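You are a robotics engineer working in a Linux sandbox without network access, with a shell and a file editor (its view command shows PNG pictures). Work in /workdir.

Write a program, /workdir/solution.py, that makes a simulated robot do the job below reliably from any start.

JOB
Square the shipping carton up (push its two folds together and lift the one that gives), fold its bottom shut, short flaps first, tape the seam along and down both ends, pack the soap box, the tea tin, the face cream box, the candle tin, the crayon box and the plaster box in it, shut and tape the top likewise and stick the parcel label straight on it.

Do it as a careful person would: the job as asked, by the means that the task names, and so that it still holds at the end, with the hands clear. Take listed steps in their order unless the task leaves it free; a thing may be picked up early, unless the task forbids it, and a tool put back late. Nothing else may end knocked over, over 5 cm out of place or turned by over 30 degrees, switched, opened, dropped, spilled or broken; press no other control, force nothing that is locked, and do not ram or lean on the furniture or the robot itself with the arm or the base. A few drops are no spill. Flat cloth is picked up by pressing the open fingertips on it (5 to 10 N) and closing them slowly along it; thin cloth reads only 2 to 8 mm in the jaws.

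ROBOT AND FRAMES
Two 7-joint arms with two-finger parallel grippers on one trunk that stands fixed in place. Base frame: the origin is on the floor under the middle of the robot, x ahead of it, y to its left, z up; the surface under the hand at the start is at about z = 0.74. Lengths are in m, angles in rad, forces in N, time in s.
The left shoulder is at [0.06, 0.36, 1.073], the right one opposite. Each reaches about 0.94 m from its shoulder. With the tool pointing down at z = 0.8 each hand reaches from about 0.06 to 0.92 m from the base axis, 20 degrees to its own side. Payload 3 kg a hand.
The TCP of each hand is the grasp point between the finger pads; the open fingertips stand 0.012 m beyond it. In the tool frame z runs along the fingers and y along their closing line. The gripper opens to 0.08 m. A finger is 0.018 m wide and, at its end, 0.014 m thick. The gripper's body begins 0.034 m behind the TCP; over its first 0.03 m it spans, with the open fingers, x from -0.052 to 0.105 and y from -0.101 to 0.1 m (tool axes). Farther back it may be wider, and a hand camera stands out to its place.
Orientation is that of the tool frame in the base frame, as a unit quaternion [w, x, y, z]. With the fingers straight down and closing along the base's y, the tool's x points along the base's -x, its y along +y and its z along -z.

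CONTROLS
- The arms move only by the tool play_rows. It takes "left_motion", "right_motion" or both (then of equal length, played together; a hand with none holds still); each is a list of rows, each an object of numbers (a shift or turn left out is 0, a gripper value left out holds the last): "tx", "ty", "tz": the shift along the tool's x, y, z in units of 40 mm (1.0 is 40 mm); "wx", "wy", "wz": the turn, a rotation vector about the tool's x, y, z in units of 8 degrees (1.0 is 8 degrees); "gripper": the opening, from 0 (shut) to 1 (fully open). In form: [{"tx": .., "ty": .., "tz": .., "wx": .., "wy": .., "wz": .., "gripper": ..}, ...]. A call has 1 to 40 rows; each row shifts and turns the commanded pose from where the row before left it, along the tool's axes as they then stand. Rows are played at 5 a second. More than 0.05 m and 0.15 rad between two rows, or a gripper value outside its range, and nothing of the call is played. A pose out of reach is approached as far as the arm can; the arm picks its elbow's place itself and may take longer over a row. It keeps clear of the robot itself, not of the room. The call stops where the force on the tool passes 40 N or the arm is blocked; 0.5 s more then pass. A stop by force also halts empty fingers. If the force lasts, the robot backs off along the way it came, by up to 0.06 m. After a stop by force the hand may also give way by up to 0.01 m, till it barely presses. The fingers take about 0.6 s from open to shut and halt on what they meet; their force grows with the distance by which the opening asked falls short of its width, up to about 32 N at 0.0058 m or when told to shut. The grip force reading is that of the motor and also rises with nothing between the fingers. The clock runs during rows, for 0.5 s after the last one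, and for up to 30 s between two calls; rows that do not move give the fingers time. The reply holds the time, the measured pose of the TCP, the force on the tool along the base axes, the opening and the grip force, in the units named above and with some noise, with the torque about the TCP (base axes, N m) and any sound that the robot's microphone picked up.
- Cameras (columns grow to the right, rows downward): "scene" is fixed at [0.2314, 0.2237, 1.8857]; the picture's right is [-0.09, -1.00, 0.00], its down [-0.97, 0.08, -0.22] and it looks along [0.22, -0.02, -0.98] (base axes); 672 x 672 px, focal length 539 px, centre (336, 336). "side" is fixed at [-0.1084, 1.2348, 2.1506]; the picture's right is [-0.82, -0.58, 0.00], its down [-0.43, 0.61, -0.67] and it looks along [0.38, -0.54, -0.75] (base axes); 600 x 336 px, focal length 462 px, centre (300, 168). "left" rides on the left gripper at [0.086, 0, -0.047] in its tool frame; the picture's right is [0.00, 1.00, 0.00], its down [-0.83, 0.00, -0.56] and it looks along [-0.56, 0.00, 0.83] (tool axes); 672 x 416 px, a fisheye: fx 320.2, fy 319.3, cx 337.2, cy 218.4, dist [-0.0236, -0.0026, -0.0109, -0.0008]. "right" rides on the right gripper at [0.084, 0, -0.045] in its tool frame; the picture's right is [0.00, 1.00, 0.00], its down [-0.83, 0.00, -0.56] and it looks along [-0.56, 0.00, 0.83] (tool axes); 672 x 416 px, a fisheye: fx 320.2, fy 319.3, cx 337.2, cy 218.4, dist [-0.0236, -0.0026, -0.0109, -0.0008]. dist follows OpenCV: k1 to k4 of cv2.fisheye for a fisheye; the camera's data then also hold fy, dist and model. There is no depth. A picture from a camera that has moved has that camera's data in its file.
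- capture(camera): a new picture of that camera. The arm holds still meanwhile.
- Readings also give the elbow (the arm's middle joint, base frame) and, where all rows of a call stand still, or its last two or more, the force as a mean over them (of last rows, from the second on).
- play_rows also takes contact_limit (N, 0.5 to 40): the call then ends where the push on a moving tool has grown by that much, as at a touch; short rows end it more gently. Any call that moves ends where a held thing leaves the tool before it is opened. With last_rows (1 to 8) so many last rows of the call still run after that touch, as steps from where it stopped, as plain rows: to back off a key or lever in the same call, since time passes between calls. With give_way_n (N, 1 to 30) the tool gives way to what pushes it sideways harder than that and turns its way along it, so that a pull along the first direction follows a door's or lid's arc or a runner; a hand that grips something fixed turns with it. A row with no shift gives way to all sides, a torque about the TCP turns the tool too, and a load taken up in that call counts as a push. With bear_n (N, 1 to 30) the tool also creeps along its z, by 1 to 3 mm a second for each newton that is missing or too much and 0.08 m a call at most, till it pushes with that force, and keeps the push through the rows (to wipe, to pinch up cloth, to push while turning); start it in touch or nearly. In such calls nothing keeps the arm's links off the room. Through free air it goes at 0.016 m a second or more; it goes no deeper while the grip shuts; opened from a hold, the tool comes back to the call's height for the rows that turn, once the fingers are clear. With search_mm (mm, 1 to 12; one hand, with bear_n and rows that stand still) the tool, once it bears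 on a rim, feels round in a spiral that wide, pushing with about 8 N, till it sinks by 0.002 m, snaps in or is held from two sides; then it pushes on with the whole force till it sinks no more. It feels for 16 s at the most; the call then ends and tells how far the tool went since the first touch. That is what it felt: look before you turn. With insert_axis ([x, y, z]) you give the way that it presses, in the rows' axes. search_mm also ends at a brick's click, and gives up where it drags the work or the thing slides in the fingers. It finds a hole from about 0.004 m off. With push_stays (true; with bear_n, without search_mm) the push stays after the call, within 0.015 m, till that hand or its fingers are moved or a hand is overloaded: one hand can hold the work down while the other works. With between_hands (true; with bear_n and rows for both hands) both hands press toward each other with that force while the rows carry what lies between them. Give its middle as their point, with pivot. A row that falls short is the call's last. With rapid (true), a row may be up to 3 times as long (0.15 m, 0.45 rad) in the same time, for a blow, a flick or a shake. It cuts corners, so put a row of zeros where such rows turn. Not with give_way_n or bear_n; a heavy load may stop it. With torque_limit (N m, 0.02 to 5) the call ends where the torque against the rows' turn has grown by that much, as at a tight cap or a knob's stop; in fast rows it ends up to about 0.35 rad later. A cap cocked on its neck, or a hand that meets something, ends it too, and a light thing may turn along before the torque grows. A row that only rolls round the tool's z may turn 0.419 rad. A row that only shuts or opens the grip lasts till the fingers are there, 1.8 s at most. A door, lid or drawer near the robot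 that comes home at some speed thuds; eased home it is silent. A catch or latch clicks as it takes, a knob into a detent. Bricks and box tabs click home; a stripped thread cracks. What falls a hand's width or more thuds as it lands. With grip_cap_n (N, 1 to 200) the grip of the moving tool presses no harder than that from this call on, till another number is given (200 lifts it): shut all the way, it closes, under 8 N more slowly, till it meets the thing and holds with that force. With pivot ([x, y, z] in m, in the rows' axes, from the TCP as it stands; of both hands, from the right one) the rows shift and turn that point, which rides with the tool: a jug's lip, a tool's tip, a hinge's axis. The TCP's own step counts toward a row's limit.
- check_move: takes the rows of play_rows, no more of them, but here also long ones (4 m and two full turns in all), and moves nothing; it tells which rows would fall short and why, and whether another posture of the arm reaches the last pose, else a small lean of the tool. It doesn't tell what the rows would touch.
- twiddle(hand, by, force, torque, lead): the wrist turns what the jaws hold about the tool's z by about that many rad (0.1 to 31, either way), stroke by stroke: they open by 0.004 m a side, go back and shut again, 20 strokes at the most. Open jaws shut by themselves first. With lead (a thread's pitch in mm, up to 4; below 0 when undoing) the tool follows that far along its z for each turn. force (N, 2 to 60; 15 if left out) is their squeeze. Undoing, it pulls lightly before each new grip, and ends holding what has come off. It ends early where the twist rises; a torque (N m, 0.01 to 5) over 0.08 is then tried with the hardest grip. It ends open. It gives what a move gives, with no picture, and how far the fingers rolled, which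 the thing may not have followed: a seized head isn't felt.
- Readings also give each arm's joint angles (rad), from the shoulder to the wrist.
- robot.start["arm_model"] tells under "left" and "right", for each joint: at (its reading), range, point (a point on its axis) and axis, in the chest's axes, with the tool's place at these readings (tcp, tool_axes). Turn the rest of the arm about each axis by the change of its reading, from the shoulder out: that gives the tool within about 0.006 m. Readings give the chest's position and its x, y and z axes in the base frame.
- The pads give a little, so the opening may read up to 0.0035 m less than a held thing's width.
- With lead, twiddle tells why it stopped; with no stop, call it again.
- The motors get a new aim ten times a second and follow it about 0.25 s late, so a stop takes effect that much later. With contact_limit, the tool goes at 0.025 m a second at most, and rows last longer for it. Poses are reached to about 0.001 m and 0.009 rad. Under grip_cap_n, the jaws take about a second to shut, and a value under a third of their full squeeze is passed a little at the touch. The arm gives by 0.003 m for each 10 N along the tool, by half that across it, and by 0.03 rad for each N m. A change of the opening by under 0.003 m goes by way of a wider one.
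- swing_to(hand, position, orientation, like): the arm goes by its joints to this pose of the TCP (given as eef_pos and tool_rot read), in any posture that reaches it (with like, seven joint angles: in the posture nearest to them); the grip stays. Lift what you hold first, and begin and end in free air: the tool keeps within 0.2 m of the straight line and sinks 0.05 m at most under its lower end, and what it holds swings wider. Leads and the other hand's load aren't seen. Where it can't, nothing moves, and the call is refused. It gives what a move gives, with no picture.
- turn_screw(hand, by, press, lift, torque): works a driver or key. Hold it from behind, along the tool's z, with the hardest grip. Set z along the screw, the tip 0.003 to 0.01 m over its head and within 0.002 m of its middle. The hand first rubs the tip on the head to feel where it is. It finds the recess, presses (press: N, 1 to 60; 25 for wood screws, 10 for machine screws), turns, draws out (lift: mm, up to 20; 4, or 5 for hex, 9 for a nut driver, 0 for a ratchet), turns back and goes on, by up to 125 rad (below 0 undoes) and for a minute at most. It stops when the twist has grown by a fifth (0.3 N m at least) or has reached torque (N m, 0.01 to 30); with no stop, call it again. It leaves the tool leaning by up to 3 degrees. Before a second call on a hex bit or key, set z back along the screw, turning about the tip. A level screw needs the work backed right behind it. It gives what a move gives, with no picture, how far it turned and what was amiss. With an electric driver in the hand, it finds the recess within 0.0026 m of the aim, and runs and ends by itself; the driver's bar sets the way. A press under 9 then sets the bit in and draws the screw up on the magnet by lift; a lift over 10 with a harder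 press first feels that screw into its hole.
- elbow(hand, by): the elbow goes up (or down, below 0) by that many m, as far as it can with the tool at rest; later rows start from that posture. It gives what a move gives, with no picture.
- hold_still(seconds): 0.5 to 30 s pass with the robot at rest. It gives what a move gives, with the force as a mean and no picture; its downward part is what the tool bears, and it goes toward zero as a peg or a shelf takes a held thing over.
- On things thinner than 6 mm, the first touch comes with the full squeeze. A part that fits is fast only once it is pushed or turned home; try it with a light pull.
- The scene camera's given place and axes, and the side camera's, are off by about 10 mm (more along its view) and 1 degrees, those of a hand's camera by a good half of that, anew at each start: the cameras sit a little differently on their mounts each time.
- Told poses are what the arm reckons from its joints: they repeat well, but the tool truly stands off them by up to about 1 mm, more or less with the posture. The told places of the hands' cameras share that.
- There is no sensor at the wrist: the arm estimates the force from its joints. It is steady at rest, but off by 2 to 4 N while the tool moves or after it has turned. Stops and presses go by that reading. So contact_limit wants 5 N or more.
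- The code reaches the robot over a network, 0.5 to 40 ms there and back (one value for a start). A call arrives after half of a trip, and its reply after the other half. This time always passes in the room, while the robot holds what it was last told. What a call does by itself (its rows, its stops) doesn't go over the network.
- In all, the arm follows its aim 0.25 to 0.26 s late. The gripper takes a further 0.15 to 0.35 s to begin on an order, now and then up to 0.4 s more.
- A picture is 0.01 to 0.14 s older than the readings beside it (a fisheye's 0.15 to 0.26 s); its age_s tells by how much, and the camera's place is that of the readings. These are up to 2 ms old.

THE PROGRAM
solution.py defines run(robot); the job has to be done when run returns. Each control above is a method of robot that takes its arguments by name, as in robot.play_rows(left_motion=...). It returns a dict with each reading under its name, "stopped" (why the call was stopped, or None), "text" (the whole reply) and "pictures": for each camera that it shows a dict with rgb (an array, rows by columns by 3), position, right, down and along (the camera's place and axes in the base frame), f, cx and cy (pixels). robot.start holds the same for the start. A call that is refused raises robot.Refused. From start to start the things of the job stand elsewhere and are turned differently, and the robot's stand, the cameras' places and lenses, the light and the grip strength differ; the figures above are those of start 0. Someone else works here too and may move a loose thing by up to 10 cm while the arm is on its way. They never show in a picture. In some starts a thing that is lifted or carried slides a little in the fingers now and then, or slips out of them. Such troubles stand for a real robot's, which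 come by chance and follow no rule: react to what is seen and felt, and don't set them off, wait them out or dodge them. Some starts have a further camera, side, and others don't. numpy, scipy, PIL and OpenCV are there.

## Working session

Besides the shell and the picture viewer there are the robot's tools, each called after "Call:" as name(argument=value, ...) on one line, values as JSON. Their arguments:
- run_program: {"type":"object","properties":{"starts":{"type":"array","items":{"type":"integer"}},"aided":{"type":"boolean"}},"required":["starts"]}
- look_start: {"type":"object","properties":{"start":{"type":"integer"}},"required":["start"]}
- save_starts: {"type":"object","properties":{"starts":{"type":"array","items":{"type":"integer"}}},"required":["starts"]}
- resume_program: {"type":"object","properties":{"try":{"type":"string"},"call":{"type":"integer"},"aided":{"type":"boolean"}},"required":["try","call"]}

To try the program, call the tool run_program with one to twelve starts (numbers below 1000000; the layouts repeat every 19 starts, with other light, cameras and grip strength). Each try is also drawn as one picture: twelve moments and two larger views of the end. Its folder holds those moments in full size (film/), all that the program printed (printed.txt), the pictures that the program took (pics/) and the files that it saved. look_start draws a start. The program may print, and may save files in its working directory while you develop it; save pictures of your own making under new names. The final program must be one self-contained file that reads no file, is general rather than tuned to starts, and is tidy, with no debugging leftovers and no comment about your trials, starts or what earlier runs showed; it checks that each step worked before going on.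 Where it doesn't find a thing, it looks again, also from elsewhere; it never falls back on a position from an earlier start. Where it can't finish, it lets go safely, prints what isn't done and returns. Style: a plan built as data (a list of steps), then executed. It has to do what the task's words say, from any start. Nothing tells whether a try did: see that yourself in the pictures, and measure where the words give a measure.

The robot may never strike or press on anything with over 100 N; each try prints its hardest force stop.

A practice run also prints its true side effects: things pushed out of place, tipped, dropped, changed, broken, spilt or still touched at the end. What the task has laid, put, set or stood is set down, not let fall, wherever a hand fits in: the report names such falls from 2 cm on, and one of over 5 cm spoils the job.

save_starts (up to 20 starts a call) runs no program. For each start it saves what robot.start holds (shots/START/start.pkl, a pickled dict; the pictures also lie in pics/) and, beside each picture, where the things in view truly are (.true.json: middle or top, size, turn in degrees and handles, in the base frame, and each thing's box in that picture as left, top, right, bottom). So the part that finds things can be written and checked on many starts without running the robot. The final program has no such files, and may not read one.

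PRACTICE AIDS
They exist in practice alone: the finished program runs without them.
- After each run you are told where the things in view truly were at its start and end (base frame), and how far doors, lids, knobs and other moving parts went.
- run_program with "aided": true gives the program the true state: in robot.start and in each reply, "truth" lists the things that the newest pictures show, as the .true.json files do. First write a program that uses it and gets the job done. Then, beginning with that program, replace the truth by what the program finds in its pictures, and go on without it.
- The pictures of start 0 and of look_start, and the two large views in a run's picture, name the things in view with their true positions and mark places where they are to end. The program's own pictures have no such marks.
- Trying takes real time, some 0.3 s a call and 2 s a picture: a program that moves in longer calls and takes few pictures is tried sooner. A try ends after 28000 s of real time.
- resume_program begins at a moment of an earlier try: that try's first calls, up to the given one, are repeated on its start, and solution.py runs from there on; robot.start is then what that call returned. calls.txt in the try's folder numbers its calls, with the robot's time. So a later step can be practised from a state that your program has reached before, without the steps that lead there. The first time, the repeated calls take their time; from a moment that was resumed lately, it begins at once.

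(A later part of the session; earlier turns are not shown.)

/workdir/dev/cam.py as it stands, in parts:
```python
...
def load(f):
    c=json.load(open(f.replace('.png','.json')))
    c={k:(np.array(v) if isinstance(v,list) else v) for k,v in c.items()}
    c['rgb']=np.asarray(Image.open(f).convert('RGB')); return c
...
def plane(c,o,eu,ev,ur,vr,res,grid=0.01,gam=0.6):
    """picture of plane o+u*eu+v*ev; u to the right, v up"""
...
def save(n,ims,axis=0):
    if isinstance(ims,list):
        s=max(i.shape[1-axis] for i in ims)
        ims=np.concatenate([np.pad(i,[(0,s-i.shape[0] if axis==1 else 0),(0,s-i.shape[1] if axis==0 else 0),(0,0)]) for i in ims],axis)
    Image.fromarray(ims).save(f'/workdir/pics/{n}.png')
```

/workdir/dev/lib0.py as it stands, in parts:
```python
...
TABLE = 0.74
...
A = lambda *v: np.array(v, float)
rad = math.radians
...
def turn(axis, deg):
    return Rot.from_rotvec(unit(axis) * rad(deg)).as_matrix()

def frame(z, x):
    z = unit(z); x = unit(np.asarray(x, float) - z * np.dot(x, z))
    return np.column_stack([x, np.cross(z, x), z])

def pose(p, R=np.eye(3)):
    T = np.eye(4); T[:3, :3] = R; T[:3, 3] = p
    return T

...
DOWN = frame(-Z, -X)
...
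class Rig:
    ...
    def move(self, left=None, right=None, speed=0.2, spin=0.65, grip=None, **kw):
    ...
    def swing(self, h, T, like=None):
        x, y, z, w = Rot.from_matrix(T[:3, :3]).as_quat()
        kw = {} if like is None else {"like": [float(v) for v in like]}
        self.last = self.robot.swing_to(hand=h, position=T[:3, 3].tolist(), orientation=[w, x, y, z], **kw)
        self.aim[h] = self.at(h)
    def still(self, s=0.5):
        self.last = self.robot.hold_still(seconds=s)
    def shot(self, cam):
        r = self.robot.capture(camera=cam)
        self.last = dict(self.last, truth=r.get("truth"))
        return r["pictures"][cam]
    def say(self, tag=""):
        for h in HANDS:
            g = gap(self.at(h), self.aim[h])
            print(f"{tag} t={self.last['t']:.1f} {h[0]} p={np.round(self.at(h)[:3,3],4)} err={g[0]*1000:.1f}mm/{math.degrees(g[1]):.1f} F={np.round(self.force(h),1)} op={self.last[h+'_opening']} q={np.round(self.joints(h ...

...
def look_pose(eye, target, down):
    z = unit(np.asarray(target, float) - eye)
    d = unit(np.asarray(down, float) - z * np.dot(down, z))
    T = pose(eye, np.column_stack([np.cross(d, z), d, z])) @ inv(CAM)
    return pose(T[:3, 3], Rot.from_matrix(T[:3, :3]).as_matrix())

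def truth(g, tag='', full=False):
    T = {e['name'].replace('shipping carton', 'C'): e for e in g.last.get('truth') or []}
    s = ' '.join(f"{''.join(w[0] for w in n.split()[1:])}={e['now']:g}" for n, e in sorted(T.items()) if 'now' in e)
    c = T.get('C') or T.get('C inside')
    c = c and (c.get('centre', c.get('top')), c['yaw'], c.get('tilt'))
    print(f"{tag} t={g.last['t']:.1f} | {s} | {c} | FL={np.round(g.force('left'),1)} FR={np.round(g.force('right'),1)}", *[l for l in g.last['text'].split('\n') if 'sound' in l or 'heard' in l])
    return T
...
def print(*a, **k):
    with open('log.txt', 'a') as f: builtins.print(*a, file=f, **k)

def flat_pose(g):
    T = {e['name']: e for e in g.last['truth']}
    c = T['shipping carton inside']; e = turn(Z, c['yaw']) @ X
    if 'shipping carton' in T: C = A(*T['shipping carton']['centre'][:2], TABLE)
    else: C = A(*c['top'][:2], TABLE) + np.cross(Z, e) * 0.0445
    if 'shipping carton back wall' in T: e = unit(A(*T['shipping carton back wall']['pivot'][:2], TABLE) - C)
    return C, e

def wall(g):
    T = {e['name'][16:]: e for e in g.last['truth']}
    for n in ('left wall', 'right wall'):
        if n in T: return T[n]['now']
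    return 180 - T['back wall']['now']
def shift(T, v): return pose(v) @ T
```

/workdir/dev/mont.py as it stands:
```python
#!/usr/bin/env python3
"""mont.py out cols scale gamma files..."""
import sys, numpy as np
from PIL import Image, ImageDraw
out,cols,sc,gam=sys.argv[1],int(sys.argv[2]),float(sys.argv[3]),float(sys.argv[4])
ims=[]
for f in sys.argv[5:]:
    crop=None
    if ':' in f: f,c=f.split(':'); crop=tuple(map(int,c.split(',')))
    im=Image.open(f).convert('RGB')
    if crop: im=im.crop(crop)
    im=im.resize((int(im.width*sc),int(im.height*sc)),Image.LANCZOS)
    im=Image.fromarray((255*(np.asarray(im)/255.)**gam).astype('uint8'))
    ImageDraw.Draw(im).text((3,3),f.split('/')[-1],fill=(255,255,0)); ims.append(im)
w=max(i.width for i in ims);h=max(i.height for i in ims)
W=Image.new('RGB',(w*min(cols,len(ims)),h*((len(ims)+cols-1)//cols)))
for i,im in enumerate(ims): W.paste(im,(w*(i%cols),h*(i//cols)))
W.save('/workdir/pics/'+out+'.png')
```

View /workdir/pics/a.png

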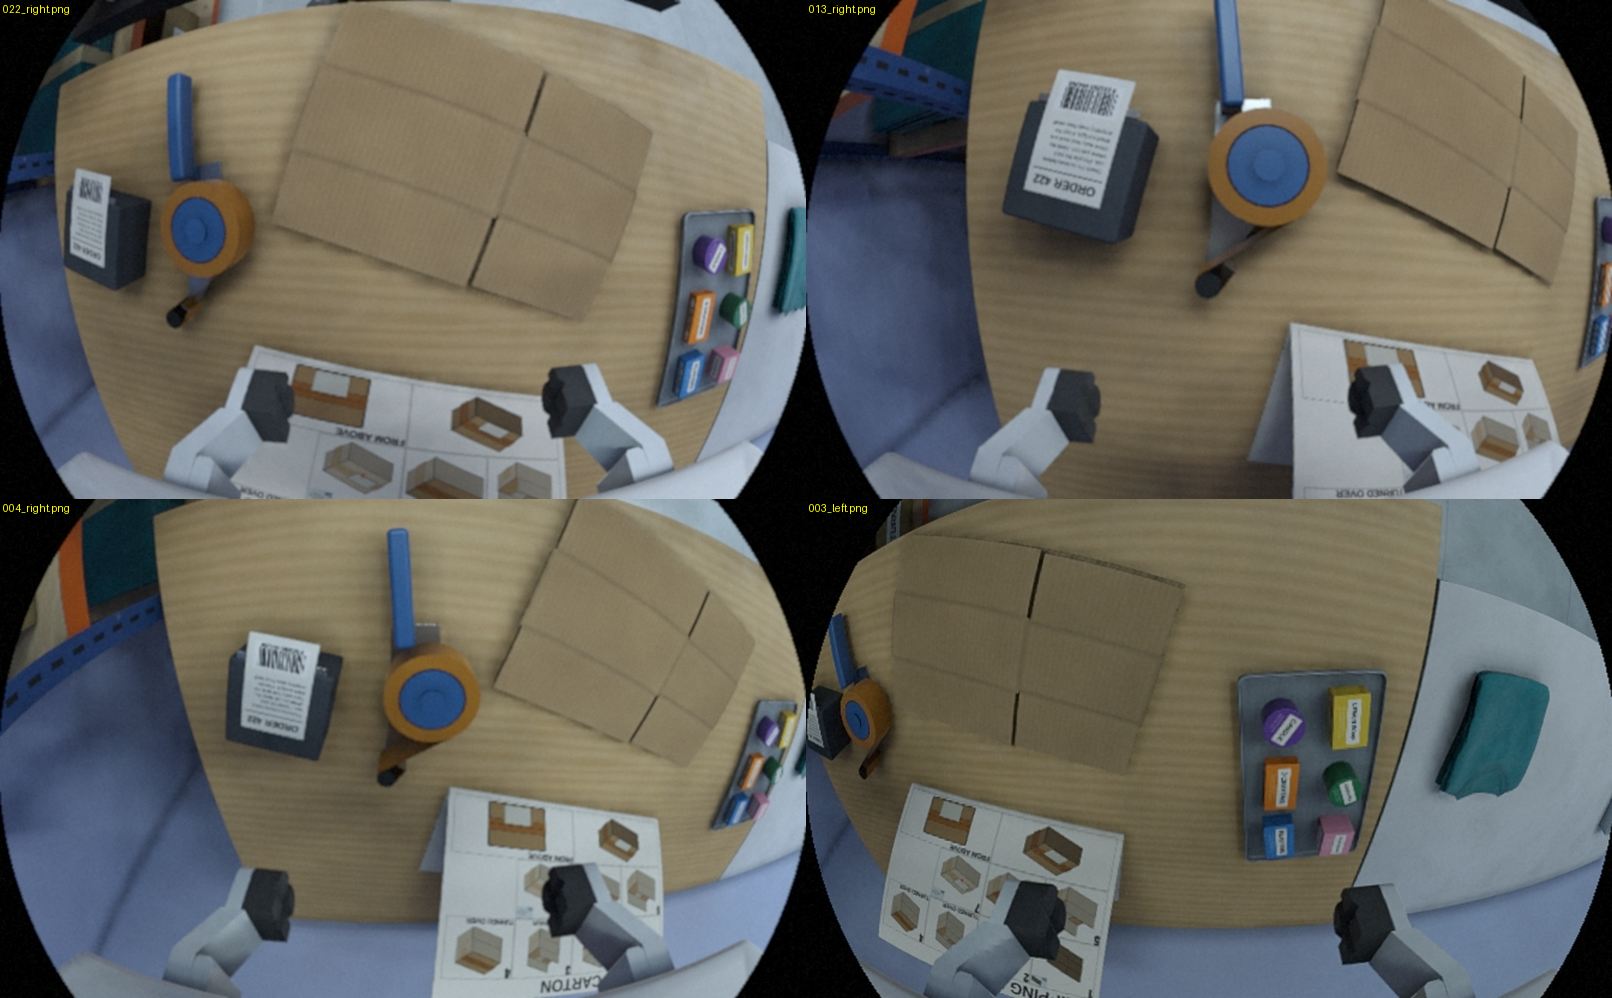

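```bash
cd /workdir && python3 - <<'E'
import pickle, numpy as np
s=pickle.load(open('shots/13/start.pkl','rb'))
for h in ('left','right'):
    m=s['arm_model'][h]
    print(h, m.keys() if isinstance(m,dict) else type(m))
    print(m)
E
cat > dev/e7.py <<'E'
def run(robot):
    g = Rig(robot); truth(g, 'start')
    C, e = flat_pose(g); e = -Y; n = np.cross(Z, e); a = rad(wall(g))
    c = C + Z * .002 + .085 * (e * math.cos(a) + Z * math.sin(a))
    # close-ups of the right hand
    P = A(.5, -.05, 1.12)
    g.move(right=shift(g.aim['right'], Z * .1))
    g.move(right=pose(P, DOWN), left=look_pose(A(.48, .2, 1.17), A(.48, -.05, 1.17), Z)); g.say(); g.shot('left')
    g.move(right=pose(P, turn(Z, 90) @ DOWN)); g.say(); g.shot('left')
    g.move(right=pose(P + A(0, .03, .05), frame(Y, -X))); g.say(); g.shot('left')
    g.move(right=pose(P, DOWN), left=pose([.45, .5, 1.1], DOWN))
    def side(sg, s, phi, beta=50):
        d = turn(e, phi) @ -Z
        z = -sg * e * math.cos(rad(beta)) + d * math.sin(rad(beta))
        return pose(sg * e * s, frame(z, sg * e)) @ pose([.009, 0, -.012])
    def both(c, s, phi): return dict(left=shift(side(-1, s, phi), c), right=shift(side(1, s, phi), c))
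    c1 = c + Z * .01
    g.move(**both(c1 + Z * .15, .15, 45), grip={'left': .05, 'right': .05}); g.say()
    g.move(**both(c1, .14, 45)); g.say(); truth(g, 'beside')
    g.move(**both(c1, .121, 45), speed=.03); truth(g, 'touch')
    g.move(**both(c1, .115, 45), speed=.03); truth(g, 'squeeze'); g.shot('side')
    way = [both(c1 + Z * .09, .115, 45)] + [both(c1 + Z * .09, .115, p) for p in np.linspace(45, -45, 13)[1:]]
    g.move(left=[w['left'] for w in way], right=[w['right'] for w in way]); truth(g, 'turned'); g.say()
    c2 = A(c1[0], c1[1], TABLE + .137)
    g.move(**both(c2, .115, -45), speed=.06); truth(g, 'down'); g.shot('side')
    g.move(**both(c2, .15, -45), speed=.03); T = truth(g, 'free')
    g.move(**both(c2 + Z * .15, .2, 0)); T = truth(g, 'free'); g.shot('side'); g.shot('scene')
    for t in g.last['truth']: print(t)
E
cat dev/lib0.py dev/e7.py > solution.py
```

```text
left dict_keys(['at', 'range', 'point', 'axis', 'slides', 'tcp', 'tool_axes'])
{'at': [-0.34662, -0.26093, 0.02339, 2.607, 0.00733, 0.79604, -0.32795], 'range': [[-2.86234, 2.86234], [-1.72788, 1.72788], [-2.86234, 2.86234], [0.10472, 3.03687], [-2.86234, 2.86234], [-0.57596, 3.12414], [-3.64774, 2.07694]], 'point': [[0.06, 0.36, 0.0], [0.06, 0.36, 0.0], [-0.0167, 0.3323, 0.3053], [0.0589, 0.3576, 0.3266], [0.3732, 0.4645, 0.1167], [0.3732, 0.4645, 0.1167], [0.4564, 0.493, 0.0096]], 'axis': [[0.0, 0.0, -1.0], [-0.3398, 0.9405, 0.0], [0.2426, 0.0876, -0.9662], [-0.3185, 0.9479, 0.006], [-0.6756, -0.2314, 0.7], [-0.3234, 0.9463, 0.0008], [0.0009, -0.0005, 1.0]], 'slides': [False, False, False, False, False, False, False], 'tcp': [0.4563, 0.4931, -0.0904], 'tool_axes': [[-1.0, -0.0012, 0.0009], [-0.0012, 1.0, 0.0005], [-0.0009, 0.0005, -1.0]]}
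right dict_keys(['at', 'range', 'point', 'axis', 'slides', 'tcp', 'tool_axes'])
{'at': [0.44611, 0.43267, 0.08151, 1.45613, -0.03595, 1.25367, 0.53163], 'range': [[-2.86234, 2.86234], [-1.72788, 1.72788], [-2.86234, 2.86234], [0.10472, 3.03687], [-2.86234, 2.86234], [-0.57596, 3.12414], [-3.64774, 2.07694]], 'point': [[0.06, -0.36, 0.0], [0.06, -0.36, 0.0], [0.1795, -0.3028, 0.2869], [0.244, -0.2646, 0.2524], [0.5822, -0.0693, 0.2112], [0.5822, -0.0693, 0.2112], [0.6582, -0.0246, 0.1043]], 'axis': [[0.0, 0.0, 1.0], [-0.4314, 0.9022, 0.0], [0.3782, 0.1809, 0.9079], [-0.4967, 0.8673, 0.0341], [0.8193, 0.4814, -0.3113], [-0.5066, 0.8622, -0.0001], [0.0006, 0.0003, -1.0]], 'slides': [False, False, False, False, False, False, False], 'tcp': [0.6582, -0.0246, 0.0043], 'tool_axes': [[-1.0, 0.0004, -0.0006], [0.0004, 1.0, 0.0003], [0.0006, 0.0003, -1.0]]}
```

Call:
resume_program(try="011_start13", call=47, aided=true)

```text
start 13: the program crashed; ended at 64 s after 0 calls; force stops 2, the hardest at 43 N; side effects: none; picture: runs/012_start13/film.png
truly, at the start (base frame, m): shipping carton middle [0.583, 0.21, 0.742], turned -90.0 degrees; soap box middle [0.805, 0.63, 0.758], turned -57.0 degrees; shipping carton inside top [0.538, 0.21, 0.828], turned -90.0 degrees; tea tin middle [0.855, 0.544, 0.765], turned -40.0 degrees; face cream box middle [0.905, 0.457, 0.765], turned -64.0 degrees; candle tin middle [0.731, 0.587, 0.761], turned -95.0 degrees; crayon box middle [0.781, 0.5, 0.754], turned -62.0 degrees; plaster box middle [0.831, 0.414, 0.757], turned -56.0 degrees; parcel label middle [0.632, -0.33, 0.815], turned -90.0 degrees; shipping carton back top flap middle [0.677, 0.04, 0.752], turned to 0.0 degrees (shut 90.0, open 0.0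); shipping carton back wall middle [0.583, 0.04, 0.752], turned to 178.0 degrees (shut 90.0, open 0.0); shipping carton left bottom flap middle [0.493, 0.245, 0.749], turned to 0.0 degrees (shut 90.0, open 0.0); blue tape gun middle [0.598, -0.175, 0.769], turned 0.0 degrees; shipping carton left wall middle [0.583, 0.245, 0.749], turned to 2.0 degrees (shut 90.0, open 0.0); shipping carton back bottom flap middle [0.489, 0.04, 0.752], turned to 0.0 degrees (shut 90.0, open 0.0); shipping carton front bottom flap middle [0.489, 0.21, 0.742], turned to 0.0 degrees (shut 90.0, open 0.0)
truly, at the end (base frame, m): shipping carton middle [0.546, 0.28, 0.742], turned -90.0 degrees; soap box middle [0.805, 0.63, 0.758], turned -57.0 degrees; tea tin middle [0.855, 0.544, 0.765], turned -40.0 degrees; face cream box middle [0.905, 0.457, 0.765], turned -64.0 degrees; candle tin middle [0.731, 0.587, 0.761], turned -95.0 degrees; crayon box middle [0.781, 0.5, 0.754], turned -62.0 degrees; plaster box middle [0.831, 0.414, 0.757], turned -56.0 degrees; parcel label middle [0.632, -0.33, 0.815], turned -90.0 degrees; shipping carton right wall middle [0.546, 0.144, 0.827], turned to 80.6 degrees (shut 90.0, open 0.0); shipping carton right top flap middle [0.636, 0.144, 0.827], turned to -0.0 degrees (shut 90.0, open 0.0); shipping carton right bottom flap middle [0.456, 0.144, 0.827], turned to 0.0 degrees (shut 90.0, open 0.0); shipping carton back wall middle [0.546, 0.252, 0.913], turned to 99.4 degrees (shut 90.0, open 0.0); shipping carton back top flap middle [0.64, 0.252, 0.913], turned to 0.0 degrees (shut 90.0, open 0.0); shipping carton back bottom flap middle [0.452, 0.252, 0.913], turned to 0.0 degrees (shut 90.0, open 0.0); blue tape gun middle [0.598, -0.175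, 0.769], turned 0.0 degrees; shipping carton left wall middle [0.546, 0.388, 0.828], turned to 80.6 degrees (shut 90.0, open 0.0)
truly, parts that move: shipping carton back top flap turns from 90 (shut) to 0 (open) degrees: 0 at the start, 0 to 0 on the way, 0 at the end; shipping carton back wall turns from 90 (shut) to 0 (open) degrees: 178 at the start, 45 to 178 on the way, 99.4 at the end; shipping carton left bottom flap turns from 90 (shut) to 0 (open) degrees: 0 at the start, 0 to 0 on the way, 0 at the end; shipping carton left wall turns from 90 (shut) to 0 (open) degrees: 2 at the start, 2 to 135 on the way, 80.6 at the end; shipping carton back bottom flap turns from 90 (shut) to 0 (open) degrees: 0 at the start, 0 to 0 on the way, 0 at the end; shipping carton front bottom flap turns from 90 (shut) to 0 (open) degrees: 0 at the start, 0 to 0.1 on the way, 0.1 at the end; shipping carton left top flap turns from 90 (shut) to 0 (open) degrees: 0 at the start, 0 to 0 on the way, 0 at the end; shipping carton right bottom flap turns from 90 (shut) to 0 (open) degrees: 0 at the start, 0 to 0 on the way, 0 at the end
Traceback (most recent call last):
  File "solution.py", line 132, in run
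    C, e = flat_pose(g); e = -Y; n = np.cross(Z, e); a = rad(wall(g))
           ~~~~~~~~~^^^
  File "solution.py", line 118, in flat_pose
    c = T['shipping carton inside']; e = turn(Z, c['yaw']) @ X
        ~^^^^^^^^^^^^^^^^^^^^^^^^^^
KeyError: 'shipping carton inside'
```

```bash
cd /workdir && dev/last 330
```

```text
00:58:59
/workdir/runs/012_start13
start t=63.8 | bbf=0 btf=0 bw=99.4 lbf=0 ltf=0 lw=80.6 rbf=0 | ([0.546, 0.28, 0.742], -90.0, 0) | FL=[ 2.7 -0.7 -2.8] FR=[ 1.2  0.4 -3.9]
```

```bash
cd /workdir && sed -i 's/C, e = flat_pose(g); e = -Y;/C = A(.546, .28, TABLE); e = -Y;/' dev/e7.py && cat dev/lib0.py dev/e7.py > solution.py
```

```text
(no output)
```

Call:
resume_program(try="011_start13", call=47, aided=true)

```text
start 13: the program ran to its end; ended at 100 s after 20 calls; force stops 0; side effects: none; picture: runs/013_start13/film.png
truly, at the start (base frame, m): shipping carton middle [0.583, 0.21, 0.742], turned -90.0 degrees; soap box middle [0.805, 0.63, 0.758], turned -57.0 degrees; shipping carton inside top [0.538, 0.21, 0.828], turned -90.0 degrees; tea tin middle [0.855, 0.544, 0.765], turned -40.0 degrees; face cream box middle [0.905, 0.457, 0.765], turned -64.0 degrees; candle tin middle [0.731, 0.587, 0.761], turned -95.0 degrees; crayon box middle [0.781, 0.5, 0.754], turned -62.0 degrees; plaster box middle [0.831, 0.414, 0.757], turned -56.0 degrees; parcel label middle [0.632, -0.33, 0.815], turned -90.0 degrees; shipping carton back top flap middle [0.677, 0.04, 0.752], turned to 0.0 degrees (shut 90.0, open 0.0); shipping carton back wall middle [0.583, 0.04, 0.752], turned to 178.0 degrees (shut 90.0, open 0.0); shipping carton left bottom flap middle [0.493, 0.245, 0.749], turned to 0.0 degrees (shut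 90.0, open 0.0); blue tape gun middle [0.598, -0.175, 0.769], turned 0.0 degrees; shipping carton left wall middle [0.583, 0.245, 0.749], turned to 2.0 degrees (shut 90.0, open 0.0); shipping carton back bottom flap middle [0.489, 0.04, 0.752], turned to 0.0 degrees (shut 90.0, open 0.0); shipping carton front bottom flap middle [0.489, 0.21, 0.742], turned to 0.0 degrees (shut 90.0, open 0.0)
truly, at the end (base frame, m): shipping carton middle [0.452, 0.267, 0.876], turned -89.0 degrees; soap box middle [0.805, 0.63, 0.758], turned -57.0 degrees; shipping carton inside top [0.539, 0.268, 0.921], turned -89.0 degrees; tea tin middle [0.855, 0.544, 0.765], turned -40.0 degrees; face cream box middle [0.905, 0.457, 0.765], turned -64.0 degrees; candle tin middle [0.731, 0.587, 0.761], turned -95.0 degrees; crayon box middle [0.781, 0.5, 0.754], turned -62.0 degrees; plaster box middle [0.831, 0.414, 0.757], turned -56.0 degrees; parcel label middle [0.632, -0.33, 0.815], turned -90.0 degrees; shipping carton right bottom flap middle [0.541, 0.144, 0.966], turned to 0.1 degrees (shut 90.0, open 0.0); shipping carton left bottom flap middle [0.537, 0.388, 0.966], turned to 0.0 degrees (shut 90.0, open 0.0); shipping carton right wall middle [0.541, 0.144, 0.876], turned to 88.4 degrees (shut 90.0, open 0.0); shipping carton left wall middle [0.537, 0.388, 0.876], turned to 88.4 degrees (shut 90.0, open 0.0); shipping carton back bottom flap middle [0.626, 0.265, 0.97], turned to 0.0 degrees (shut 90.0, open 0.0); shipping carton front bottom flap middle [0.452, 0.267, 0.97], turned to 0.1 degrees (shut 90.0, open 0.0); shipping carton right top flap middle [0.541, 0.144, 0.787], turned to -0.0 degrees (shut 90.0, open 0.0)
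truly, parts that move: shipping carton back top flap turns from 90 (shut) to 0 (open) degrees: 0 at the start, 0 to 0 on the way, 0 at the end; shipping carton back wall turns from 90 (shut) to 0 (open) degrees: 178 at the start, 90.7 to 178 on the way, 91.6 at the end; shipping carton left bottom flap turns from 90 (shut) to 0 (open) degrees: 0 at the start, 0 to 0 on the way, 0 at the end; shipping carton left wall turns from 90 (shut) to 0 (open) degrees: 2 at the start, 2 to 89.3 on the way, 88.4 at the end; shipping carton back bottom flap turns from 90 (shut) to 0 (open) degrees: 0 at the start, 0 to 0 on the way, 0 at the end; shipping carton front bottom flap turns from 90 (shut) to 0 (open) degrees: 0 at the start, 0 to 0.1 on the way, 0.1 at the end; shipping carton right wall turns from 90 (shut) to 0 (open) degrees: 80.6 at the start, 80.6 to 89.3 on the way, 88.4 at the end; shipping carton right top flap turns from 90 (shut) to 0 (open) degrees: -0 at the start, -0 to -0 on the way, -0 at the end
```

```bash
cd /workdir && dev/last 330
```

```text
01:01:08
/workdir/runs/013_start13
start t=63.8 | bbf=0 btf=0 bw=99.4 ltf=0 lw=80.6 rbf=0 rtf=-0 rw=80.6 | None | FL=[ 2.7 -0.7 -2.8] FR=[ 1.2  0.4 -3.9]
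 t=68.5 l p=[0.481  0.1141 1.2154] err=1.2mm/0.1 F=[ 1.  -2.5  0.5] op=0.0304 q=[-0.07 -0.41  0.26  2.3   1.14  1.28 -1.78]
 t=68.5 r p=[ 0.5001 -0.0494  1.1194] err=0.9mm/0.4 F=[1.4 0.3 0. ] op=0.0296 q=[ 2.01  0.94 -1.85  1.94  0.89  1.57 -0.02]
 t=71.7 l p=[0.4805 0.1144 1.2155] err=0.9mm/0.2 F=[ 0.6 -1.4 -2. ] op=0.0304 q=[-0.07 -0.41  0.26  2.3   1.14  1.28 -1.79]
 t=71.7 r p=[ 0.5005 -0.0495  1.1197] err=0.8mm/0.3 F=[ 0.7 -1.2  3.4] op=0.0296 q=[ 2.13  0.63 -1.78  1.97  0.62  1.37 -1.42]
 t=75.8 l p=[0.4805 0.1145 1.2155] err=0.9mm/0.2 F=[ 0.7 -2.7  0. ] op=0.0304 q=[-0.07 -0.41  0.26  2.3   1.14  1.28 -1.79]
 t=75.8 r p=[ 0.5009 -0.0205  1.1701] err=1.0mm/0.4 F=[-0.1  4.5 -0.4] op=0.0296 q=[ 2.25  0.34 -2.    2.38  1.95  1.58 -0.62]
 t=83.0 l p=[0.5441 0.4304 0.9885] err=0.6mm/0.2 F=[ 1.4 -1.6 -0.7] op=0.0504 q=[-0.06 -0.07 -0.32  2.52  1.38  0.92 -3.3 ]
 t=83.0 r p=[0.5441 0.1023 0.9876] err=1.2mm/0.1 F=[ 1.  -0.8  5.1] op=0.0497 q=[ 2.05  1.04 -1.39  2.12  2.33  0.73 -2.55]
 t=85.7 l p=[0.544  0.4204 0.839 ] err=0.9mm/0.2 F=[ 1.8 -0.8 -0.3] op=0.0504 q=[ 0.56  0.52 -0.92  2.46  1.83  1.27 -3.64]
 t=85.7 r p=[0.5435 0.1117 0.8378] err=0.5mm/0.1 F=[ 0.  -0.1  4.8] op=0.0497 q=[ 1.92  1.28 -1.16  2.01  2.7   0.75 -2.7 ]
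beside t=85.7 | bbf=0 btf=0 bw=99.4 lbf=0 ltf=0 lw=80.6 rbf=0 rtf=-0 rw=80.6 | None | FL=[ 1.8 -0.8 -0.3] FR=[ 0.  -0.1  4.8]
touch t=87.0 | bbf=0 btf=0 bw=90.7 lbf=0 ltf=0 lw=89.3 rbf=0 rtf=-0 rw=89.3 | None | FL=[ 1.1  6.  -1.3] FR=[ 0.9 -5.   4.1]
squeeze t=87.8 | bbf=0 btf=0 bw=91 lbf=0 ltf=0 lw=89 rbf=0 rtf=-0 rw=89 | None | FL=[ 0.8 14.9 -1.2] FR=[  0.5 -16.1   5.6]
turned t=93.7 | bbf=0 bw=93.1 lbf=0 ltf=0 lw=87 rbf=0.1 rtf=-0 rw=86.9 | ([0.54, 0.27, 0.969], -88.0, None) | FL=[-2.4 13.6 -2.3] FR=[ -0.3 -15.6   0.3]
 t=93.7 l p=[0.547  0.4047 0.9299] err=9.2mm/0.5 F=[-2.4 13.6 -2.3] op=0.0504 q=[ 0.44  0.75 -0.9   1.74  0.82  1.99 -2.01]
 t=93.7 r p=[0.5519 0.1284 0.9272] err=8.9mm/0.7 F=[ -0.3 -15.6   0.3] op=0.0494 q=[ 1.18  0.98 -0.92  1.48  1.61  1.76 -1.29]
down t=95.2 | bbf=0 bw=92.1 lbf=0 ltf=0 lw=87.9 rbf=0.1 rtf=-0 rw=87.9 | ([0.54, 0.269, 0.922], -89.0, None) | FL=[-0.6 18.2 -2.5] FR=[ -0.8 -16.6   4.9]
free t=97.8 | bw=91.6 lbf=0 ltf=0 lw=88.4 rbf=0.1 rtf=-0 rw=88.4 | ([0.452, 0.267, 0.876], -89.0, 90) | FL=[ 0.9 -4.7 -1.9] FR=[-1.   3.7  1.4]
free t=99.8 | bbf=0 fbf=0.1 lbf=0 lw=88.4 rbf=0.1 rtf=-0 rw=88.4 | ([0.452, 0.267, 0.876], -89.0, 90) | FL=[ 1.4 -2.7 -2. ] FR=[0.1 1.  3.7]
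{'name': 'shipping carton', 'centre': [0.452, 0.267, 0.876], 'size': [0.24, 0.101, 0.004], 'yaw': -89.0, 'tilt': 90, 'foot_top_z': [0.826, 0.927]}
{'name': 'soap box', 'centre': [0.805, 0.63, 0.758], 'size': [0.075, 0.048, 0.028], 'yaw': -57.0, 'tilt': 0, 'foot_top_z': [0.744, 0.772]}
{'name': 'shipping carton inside', 'top': [0.539, 0.268, 0.921], 'size': [0.228, 0.158], 'yaw': -89.0}
{'name': 'tea tin', 'centre': [0.855, 0.544, 0.765], 'size': [0.05, 0.05, 0.042], 'yaw': -40.0, 'tilt': 0, 'foot_top_z': [0.744, 0.786]}
{'name': 'face cream box', 'centre': [0.905, 0.457, 0.765], 'size': [0.048, 0.048, 0.042], 'yaw': -64.0, 'tilt': 0, 'foot_top_z': [0.744, 0.786]}
{'name': 'candle tin', 'centre': [0.731, 0.587, 0.761], 'size': [0.052, 0.052, 0.034], 'yaw': -95.0, 'tilt': 0, 'foot_top_z': [0.744, 0.778]}
{'name': 'crayon box', 'centre': [0.781, 0.5, 0.754], 'size': [0.078, 0.045, 0.02], 'yaw': -62.0, 'tilt': 0, 'foot_top_z': [0.744, 0.764]}
{'name': 'plaster box', 'centre': [0.831, 0.414, 0.757], 'size': [0.07, 0.044, 0.026], 'yaw': -56.0, 'tilt': 0, 'foot_top_z': [0.744, 0.77]}
{'name': 'parcel label', 'centre': [0.632, -0.33, 0.815], 'size': [0.076, 0.114, 0.0], 'yaw': -90.0, 'tilt': 0, 'foot_top_z': [0.814, 0.816]}
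{'name': 'shipping carton right bottom flap', 'centre': [0.541, 0.144, 0.966], 'handles': [[0.513, 0.145, 1.001]], 'moves': 'turns', 'axis': [-1.0, 0.01, 0.0], 'pivot': [0.541, 0.144, 0.923], 'now': 0.1, 'shut_open': [90.0, 0.0]}
{'name': 'shipping carton left bottom flap', 'centre': [0.537, 0.388, 0.966], 'handles': [[0.565, 0.387, 1.001]], 'moves': 'turns', 'axis': [1.0, -0.01, 0.0], 'pivot': [0.537, 0.388, 0.923], 'now': 0.0, 'shut_open': [90.0, 0.0]}
{'name': 'shipping carton right wall', 'centre': [0.541, 0.144, 0.876], 'moves': 'turns', 'axis': [0.0, 0.0, 1.0], 'pivot': [0.456, 0.147, 0.876], 'now': 88.4, 'shut_open': [90.0, 0.0]}
{'name': 'shipping carton left wall', 'centre': [0.537, 0.388, 0.876], 'moves': 'turns', 'axis': [0.0, 0.0, 1.0], 'pivot': [0.622, 0.385, 0.876], 'now': 88.4, 'shut_open': [90.0, 0.0]}
{'name': 'shipping carton back bottom flap', 'centre': [0.626, 0.265, 0.97], 'handles': [[0.626, 0.226, 1.005]], 'moves': 'turns', 'axis': [0.01, -1.0, 0.0], 'pivot': [0.626, 0.265, 0.927], 'now': 0.0, 'shut_open': [90.0, 0.0]}
{'name': 'shipping carton front bottom flap', 'centre': [0.452, 0.267, 0.97], 'handles': [[0.452, 0.306, 1.005]], 'moves': 'turns', 'axis': [-0.01, 1.0, 0.0], 'pivot': [0.452, 0.267, 0.927], 'now': 0.1, 'shut_open': [90.0, 0.0]}
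{'name': 'shipping carton right top flap', 'centre': [0.541, 0.144, 0.787], 'handles': [[0.541, 0.144, 0.752]], 'moves': 'turns', 'axis': [1.0, -0.01, 0.0], 'pivot': [0.541, 0.144, 0.83], 'now': -0.0, 'shut_open': [90.0, 0.0]}
```

```bash
cd /workdir && ls runs/013_start13/pics/*.png; tail -3 runs/013_start13/calls.txt; python3 - <<'E'
import sys; sys.path.insert(0,'dev')
from cam import *
import glob
fs=sorted(glob.glob('runs/013_start13/pics/*left.png'))[-3:]
c=[load(f) for f in fs]
P=np.array([.5,-.05,1.12])
a=plane(c[0],P,(-1,0,0),(0,0,1),(-.09,.15),(-.03,.17),.0005,grid=.02,gam=.7)
b=plane(c[1],P,(-1,0,0),(0,0,1),(-.12,.12),(-.03,.17),.0005,grid=.02,gam=.7)
d=plane(c[2],P+[0,.03-.045,.05],(-1,0,0),(0,0,1),(-.09,.15),(-.12,.12),.0005,grid=.02,gam=.7)
save('a',[a,b,d],1)
E
python3 dev/mont.py b 3 0.9 0.8 runs/013_start13/pics/*side.png
```

```text
runs/013_start13/pics/065_left.png
runs/013_start13/pics/067_left.png
runs/013_start13/pics/070_left.png
runs/013_start13/pics/077_side.png
runs/013_start13/pics/081_side.png
runs/013_start13/pics/085_side.png
runs/013_start13/pics/086_scene.png
65 99.8 s play_rows
66 99.8 s capture
67 99.9 s capture
```

View /workdir/pics/a.png

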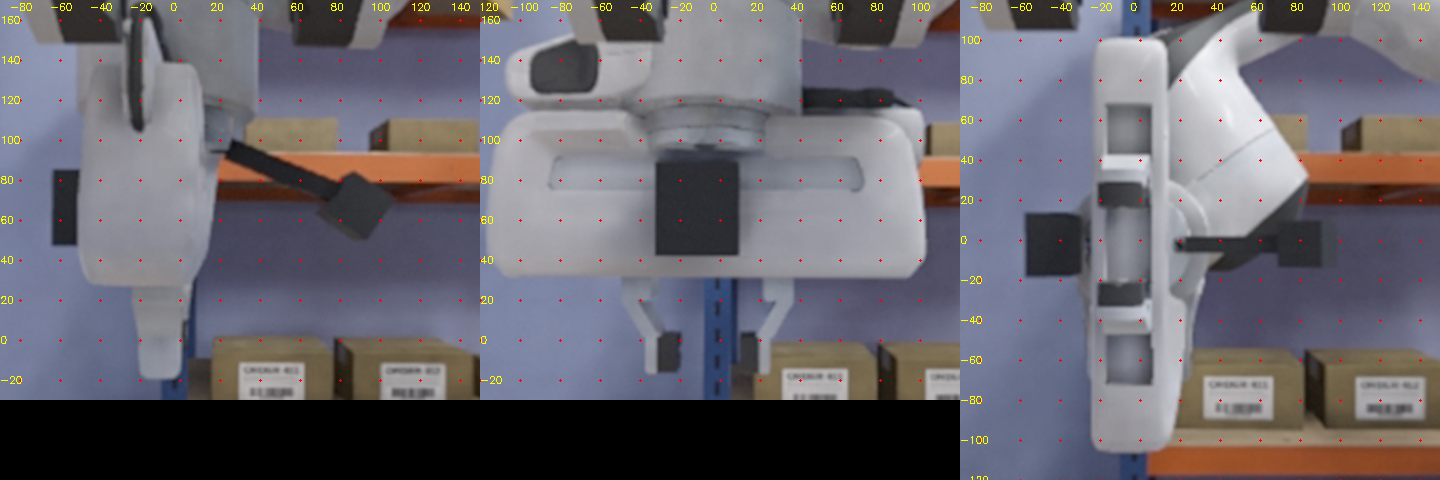

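View /workdir/pics/b.png

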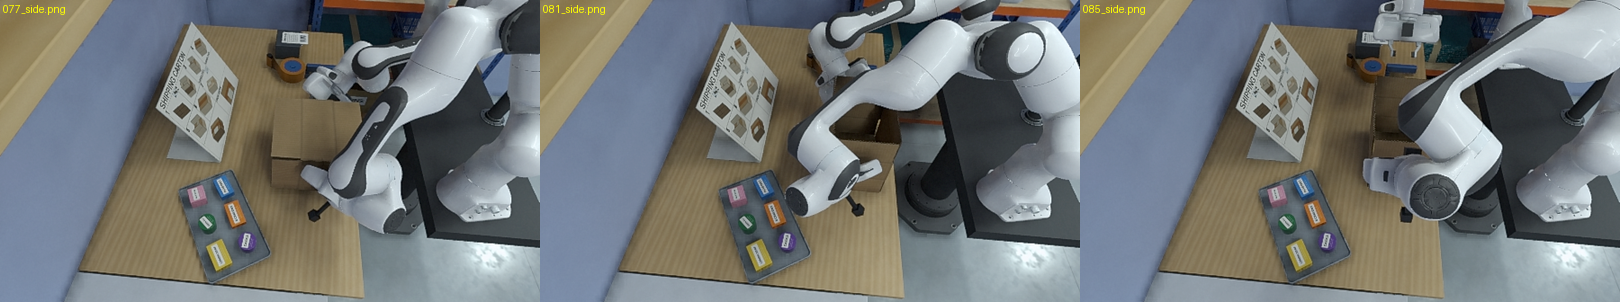

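```bash
cd /workdir
cat > dev/e8.py <<'E'
def run(robot):
    g = Rig(robot); truth(g, 'start')
    c = A(.539, .266, .923); e = turn(Z, -89) @ X; n = np.cross(Z, e)
    R = frame(-Z, -n)
    def P(sg, a, r=.042, back=0):
        d = Z * math.cos(rad(a)) - sg * e * math.sin(rad(a)); o = sg * e * math.cos(rad(a)) + Z * math.sin(rad(a))
        p = c + sg * e * (.122 + back) + d * r + o * .002
        return pose(p + sg * e * (.054 if a <= 90 else .04) + Z * .012, R)
    def arc(a, b, **k):
        al = np.linspace(a, b, int(abs(a - b) / 10) + 2)[1:]
        r = lambda a: np.interp(a, [0, 60, 90, 135], [.05, .04, .032, .04])
        g.move(left=[P(-1, t, r(t)) for t in al], right=[P(1, t, r(t)) for t in al], speed=.1); truth(g, f'arc {b}')
    g.swing('right', shift(P(1, 0, back=.03), Z * .1), like=[.9, .3, 0, 1.7, 0, 1.2, .9]); g.say()
    g.move(left=P(-1, 0, .05, .01), right=P(1, 0, .05, .01), grip={'left': .08, 'right': .08}); g.say(); truth(g)
    prev = 0
    for a in (20, 45, 0, 70, 90, 70, 50, 30, 10, 90, 'w', 70, 50, 30, 10, 90, 110, 130, 110, 90, 60, 30):
        if a == 'w':
            for i in range(3): g.still(1.5); truth(g, 'hold')
        else: arc(prev, a); prev = a
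    g.shot('side')
E
cat dev/lib0.py dev/e8.py > solution.py
```

```text
(no output)
```

Call:
resume_program(try="013_start13", call=65, aided=true)

```text
start 13: the program ran to its end; ended at 141 s after 27 calls; force stops 0; side effects: none; picture: runs/014_start13/film.png
truly, at the start (base frame, m): shipping carton middle [0.583, 0.21, 0.742], turned -90.0 degrees; soap box middle [0.805, 0.63, 0.758], turned -57.0 degrees; shipping carton inside top [0.538, 0.21, 0.828], turned -90.0 degrees; tea tin middle [0.855, 0.544, 0.765], turned -40.0 degrees; face cream box middle [0.905, 0.457, 0.765], turned -64.0 degrees; candle tin middle [0.731, 0.587, 0.761], turned -95.0 degrees; crayon box middle [0.781, 0.5, 0.754], turned -62.0 degrees; plaster box middle [0.831, 0.414, 0.757], turned -56.0 degrees; parcel label middle [0.632, -0.33, 0.815], turned -90.0 degrees; shipping carton back top flap middle [0.677, 0.04, 0.752], turned to 0.0 degrees (shut 90.0, open 0.0); shipping carton back wall middle [0.583, 0.04, 0.752], turned to 178.0 degrees (shut 90.0, open 0.0); shipping carton left bottom flap middle [0.493, 0.245, 0.749], turned to 0.0 degrees (shut 90.0, open 0.0); blue tape gun middle [0.598, -0.175, 0.769], turned 0.0 degrees; shipping carton left wall middle [0.583, 0.245, 0.749], turned to 2.0 degrees (shut 90.0, open 0.0); shipping carton back bottom flap middle [0.489, 0.04, 0.752], turned to 0.0 degrees (shut 90.0, open 0.0); shipping carton front bottom flap middle [0.489, 0.21, 0.742], turned to 0.0 degrees (shut 90.0, open 0.0)
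truly, at the end (base frame, m): shipping carton middle [0.451, 0.265, 0.876], turned -88.0 degrees; soap box middle [0.805, 0.63, 0.758], turned -57.0 degrees; shipping carton inside top [0.537, 0.267, 0.921], turned -88.0 degrees; tea tin middle [0.855, 0.544, 0.765], turned -40.0 degrees; face cream box middle [0.905, 0.457, 0.765], turned -64.0 degrees; candle tin middle [0.731, 0.587, 0.761], turned -95.0 degrees; crayon box middle [0.781, 0.5, 0.754], turned -62.0 degrees; plaster box middle [0.831, 0.414, 0.757], turned -56.0 degrees; parcel label middle [0.632, -0.33, 0.815], turned -90.0 degrees; shipping carton right bottom flap middle [0.541, 0.182, 0.942], turned to 64.2 degrees (shut 90.0, open 0.0); shipping carton left bottom flap middle [0.534, 0.347, 0.942], turned to 64.9 degrees (shut 90.0, open 0.0); shipping carton right wall middle [0.541, 0.143, 0.876], turned to 88.3 degrees (shut 90.0, open 0.0); shipping carton left wall middle [0.534, 0.387, 0.876], turned to 88.3 degrees (shut 90.0, open 0.0); shipping carton back bottom flap middle [0.624, 0.265, 0.97], turned to 0.0 degrees (shut 90.0, open 0.0); shipping carton front bottom flap middle [0.45, 0.265, 0.97], turned to -0.7 degrees (shut 90.0, open 0.0); shipping carton right top flap middle [0.541, 0.143, 0.787], turned to -0.0 degrees (shut 90.0, open 0.0)
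truly, parts that move: shipping carton back top flap turns from 90 (shut) to 0 (open) degrees: 0 at the start, 0 to 0 on the way, 0 at the end; shipping carton back wall turns from 90 (shut) to 0 (open) degrees: 178 at the start, 90.7 to 178 on the way, 91.6 at the end; shipping carton left bottom flap turns from 90 (shut) to 0 (open) degrees: 0 at the start, 0 to 126.1 on the way, 64.9 at the end; shipping carton left wall turns from 90 (shut) to 0 (open) degrees: 2 at the start, 2 to 89.3 on the way, 88.3 at the end; shipping carton back bottom flap turns from 90 (shut) to 0 (open) degrees: 0 at the start, 0 to 0 on the way, 0 at the end; shipping carton front bottom flap turns from 90 (shut) to 0 (open) degrees: 0 at the start, -0.7 to 0.1 on the way, -0.7 at the end; shipping carton right wall turns from 90 (shut) to 0 (open) degrees: 80.6 at the start, 80.6 to 89.3 on the way, 88.3 at the end; shipping carton right top flap turns from 90 (shut) to 0 (open) degrees: -0 at the start, -0 to -0 on the way, -0 at the end
```

```bash
cd /workdir && dev/last 230
```

```text
01:05:26
/workdir/runs/014_start13
start t=99.8 | bbf=0 fbf=0.1 lbf=0 ltf=0 lw=88.4 rbf=0.1 rtf=-0 rw=88.4 | ([0.539, 0.268, 0.921], -89.0, None) | FL=[ 1.4 -2.7 -2. ] FR=[0.1 1.  3.7]
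 t=103.9 l p=[0.5454 0.4806 1.0306] err=0.4mm/0.0 F=[ 1.7 -2.6  0.3] op=0.0504 q=[ 0.68  0.22 -1.21  2.09  0.79  1.48 -2.42]
 t=103.9 r p=[0.5429 0.0582 1.0773] err=0.0mm/0.0 F=[ 0.4 -0.2  0.2] op=0.0497 q=[ 0.72  0.27 -0.    1.69  0.    1.18  0.7 ]
 t=107.3 l p=[0.536  0.4543 0.9846] err=0.6mm/0.6 F=[ 0.9 -1.1  0.2] op=0.0801 q=[ 0.55 -0.09 -0.74  2.39 -0.08  0.83 -0.12]
 t=107.3 r p=[0.5426 0.0772 0.9839] err=1.4mm/0.0 F=[-0.3 -1.4 -0.1] op=0.0798 q=[ 0.73  0.39  0.01  1.76 -0.    0.99  0.72]
 t=107.3 | bbf=0 fbf=0.1 lbf=0.6 ltf=0 lw=88.4 rbf=0.5 rtf=-0 rw=88.4 | ([0.539, 0.268, 0.921], -89.0, None) | FL=[ 0.9 -1.1  0.2] FR=[-0.3 -1.4 -0.1]
arc 20 t=108.4 | bbf=0 fbf=0.1 lbf=18 ltf=0 lw=88.5 rbf=17.7 rtf=-0 rw=88.5 | ([0.539, 0.268, 0.921], -89.0, None) | FL=[-1.   3.8  5.5] FR=[ 0.6 -5.2  2.6]
arc 45 t=109.5 | bbf=0 fbf=0.1 lbf=42.1 ltf=0 lw=88.5 rbf=40.3 rtf=-0 rw=88.5 | ([0.539, 0.268, 0.921], -89.0, None) | FL=[-2.5  2.   7.3] FR=[ 1.7 -1.2  7.3]
arc 0 t=111.1 | bbf=0 fbf=0.1 lbf=17.9 ltf=0 lw=88.5 rbf=17.1 rtf=-0 rw=88.5 | ([0.538, 0.268, 0.921], -89.0, None) | FL=[ 0.2 -0.8 -0.6] FR=[ 0.3  1.2 -1.4]
arc 70 t=113.2 | bbf=0 fbf=0.1 lbf=63.8 ltf=0 lw=88.5 rbf=63.4 rtf=-0 rw=88.5 | ([0.538, 0.268, 0.921], -89.0, None) | FL=[-0.9 -2.1  6.8] FR=[1.7 1.5 7.8]
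arc 90 t=114.3 | bbf=0 fbf=0.1 lbf=83.6 ltf=0 lw=88.5 rbf=81 rtf=-0 rw=88.5 | ([0.538, 0.268, 0.921], -89.0, None) | FL=[ 0.4 -5.7  6.9] FR=[0.3 5.1 7.6]
arc 70 t=115.5 | bbf=0 fbf=0.1 lbf=69 ltf=0 lw=88.4 rbf=68.8 rtf=-0 rw=88.4 | ([0.538, 0.268, 0.921], -89.0, None) | FL=[0.2 2.2 1.9] FR=[ 0.1 -4.7  2.5]
arc 50 t=116.6 | bbf=0 fbf=0.1 lbf=50.5 ltf=0 lw=88.4 rbf=51.1 rtf=-0 rw=88.4 | ([0.538, 0.268, 0.921], -89.0, None) | FL=[-0.6 -0.7 -0.9] FR=[ 0.1 -0.3 -0.3]
arc 30 t=117.7 | bbf=0 fbf=0.1 lbf=40.9 ltf=0 lw=88.4 rbf=39.7 rtf=-0 rw=88.4 | ([0.538, 0.268, 0.921], -89.0, None) | FL=[-0.8  0.  -0.6] FR=[ 0.5 -0.5 -0.8]
arc 10 t=118.8 | bbf=0 fbf=0.1 lbf=40.9 ltf=0 lw=88.4 rbf=39.7 rtf=-0 rw=88.4 | ([0.538, 0.268, 0.921], -89.0, None) | FL=[-1.3 -1.2  0.2] FR=[ 0.6 -0.3 -0.2]
arc 90 t=121.2 | bbf=0 fbf=0.1 lbf=84 ltf=0 lw=88.3 rbf=81.7 rtf=-0 rw=88.3 | ([0.538, 0.268, 0.921], -89.0, None) | FL=[ 1.4 -5.4  5.2] FR=[1.6 4.4 7.3]
hold t=123.2 | bbf=0 fbf=0.1 lbf=84 ltf=0 lw=88.3 rbf=82 rtf=-0 rw=88.3 | ([0.538, 0.268, 0.921], -89.0, None) | FL=[ 1.2 -5.3  5.7] FR=[1.3 4.2 7. ]
hold t=125.2 | bbf=0 fbf=0.1 lbf=84 ltf=0 lw=88.3 rbf=82.3 rtf=-0 rw=88.3 | ([0.538, 0.268, 0.921], -89.0, None) | FL=[ 1.4 -5.1  5.2] FR=[1.4 4.  6.8]
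hold t=127.2 | bbf=0 fbf=0.1 lbf=84.2 ltf=0 lw=88.3 rbf=82.6 rtf=-0 rw=88.3 | ([0.538, 0.268, 0.921], -89.0, None) | FL=[ 1.3 -4.5  5.5] FR=[1.6 4.  6.6]
arc 70 t=128.3 | bbf=0 fbf=0.1 lbf=69.4 ltf=0 lw=88.3 rbf=69.5 rtf=-0 rw=88.3 | ([0.538, 0.268, 0.921], -89.0, None) | FL=[-0.2  1.9  2. ] FR=[ 0.5 -3.4 -0.2]
arc 50 t=129.5 | bbf=0 fbf=0.1 lbf=51.7 ltf=0 lw=88.2 rbf=51.2 rtf=-0 rw=88.2 | ([0.538, 0.269, 0.921], -89.0, None) | FL=[-0.7  0.  -1.3] FR=[ 1.6 -1.5 -1.1]
arc 30 t=130.6 | bbf=0 fbf=0.1 lbf=48.6 ltf=0 lw=88.2 rbf=47.5 rtf=-0 rw=88.2 | ([0.538, 0.269, 0.921], -89.0, None) | FL=[-0.5 -0.3 -1. ] FR=[ 1.  -0.2 -1.5]
arc 10 t=131.7 | bbf=0 fbf=0.1 lbf=48.6 ltf=0 lw=88.2 rbf=47.5 rtf=-0 rw=88.2 | ([0.538, 0.269, 0.921], -89.0, None) | FL=[-1.  -0.3  0.5] FR=[1.3 0.6 0. ]
arc 90 t=134.1 | bbf=0 fbf=0.1 lbf=84.7 ltf=0 lw=88.2 rbf=83.4 rtf=-0 rw=88.2 | ([0.538, 0.269, 0.921], -89.0, None) | FL=[-0.1 -3.8  4.1] FR=[0.9 4.7 5.5]
arc 110 t=135.2 | bbf=0 bw=91.6 lbf=105.4 ltf=0 lw=88.4 rbf=104 rtf=-0 rw=88.4 | ([0.539, 0.267, 0.921], -89.0, None) | FL=[0.5 3.5 8.3] FR=[ 0.2 -2.4  6.6]
arc 130 t=136.3 | bbf=0 bw=91.6 lbf=126.1 ltf=0 lw=88.4 rbf=124.7 rtf=-0 rw=88.4 | ([0.538, 0.267, 0.921], -89.0, None) | FL=[ 0.5 -2.3  4.2] FR=[0.7 0.7 4.7]
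arc 110 t=137.4 | bbf=0 bw=91.6 lbf=111.5 ltf=0 lw=88.4 rbf=110.3 rtf=-0 rw=88.4 | ([0.538, 0.266, 0.922], -88.0, None) | FL=[-0.6  0.5  0.3] FR=[ 0.6 -1.3  0.6]
arc 90 t=138.6 | bbf=0 fbf=-0.7 lbf=88.1 ltf=0 lw=88.4 rbf=88.5 rtf=-0 rw=88.4 | ([0.537, 0.267, 0.921], -88.0, None) | FL=[ 0.7 -1.6  1.4] FR=[1.8 2.9 2.1]
arc 60 t=139.9 | bbf=0 fbf=-0.7 lbf=64.9 ltf=0 lw=88.3 rbf=64.2 rtf=-0 rw=88.3 | ([0.537, 0.267, 0.921], -88.0, None) | FL=[-0.7 -1.9  0.5] FR=[ 0.5  0.1 -1.7]
arc 30 t=141.2 | bbf=0 fbf=-0.7 lbf=64.9 ltf=0 lw=88.3 rbf=64.2 rtf=-0 rw=88.3 | ([0.537, 0.267, 0.921], -88.0, None) | FL=[0.6 0.2 0.4] FR=[-0.1  1.  -1.4]
```

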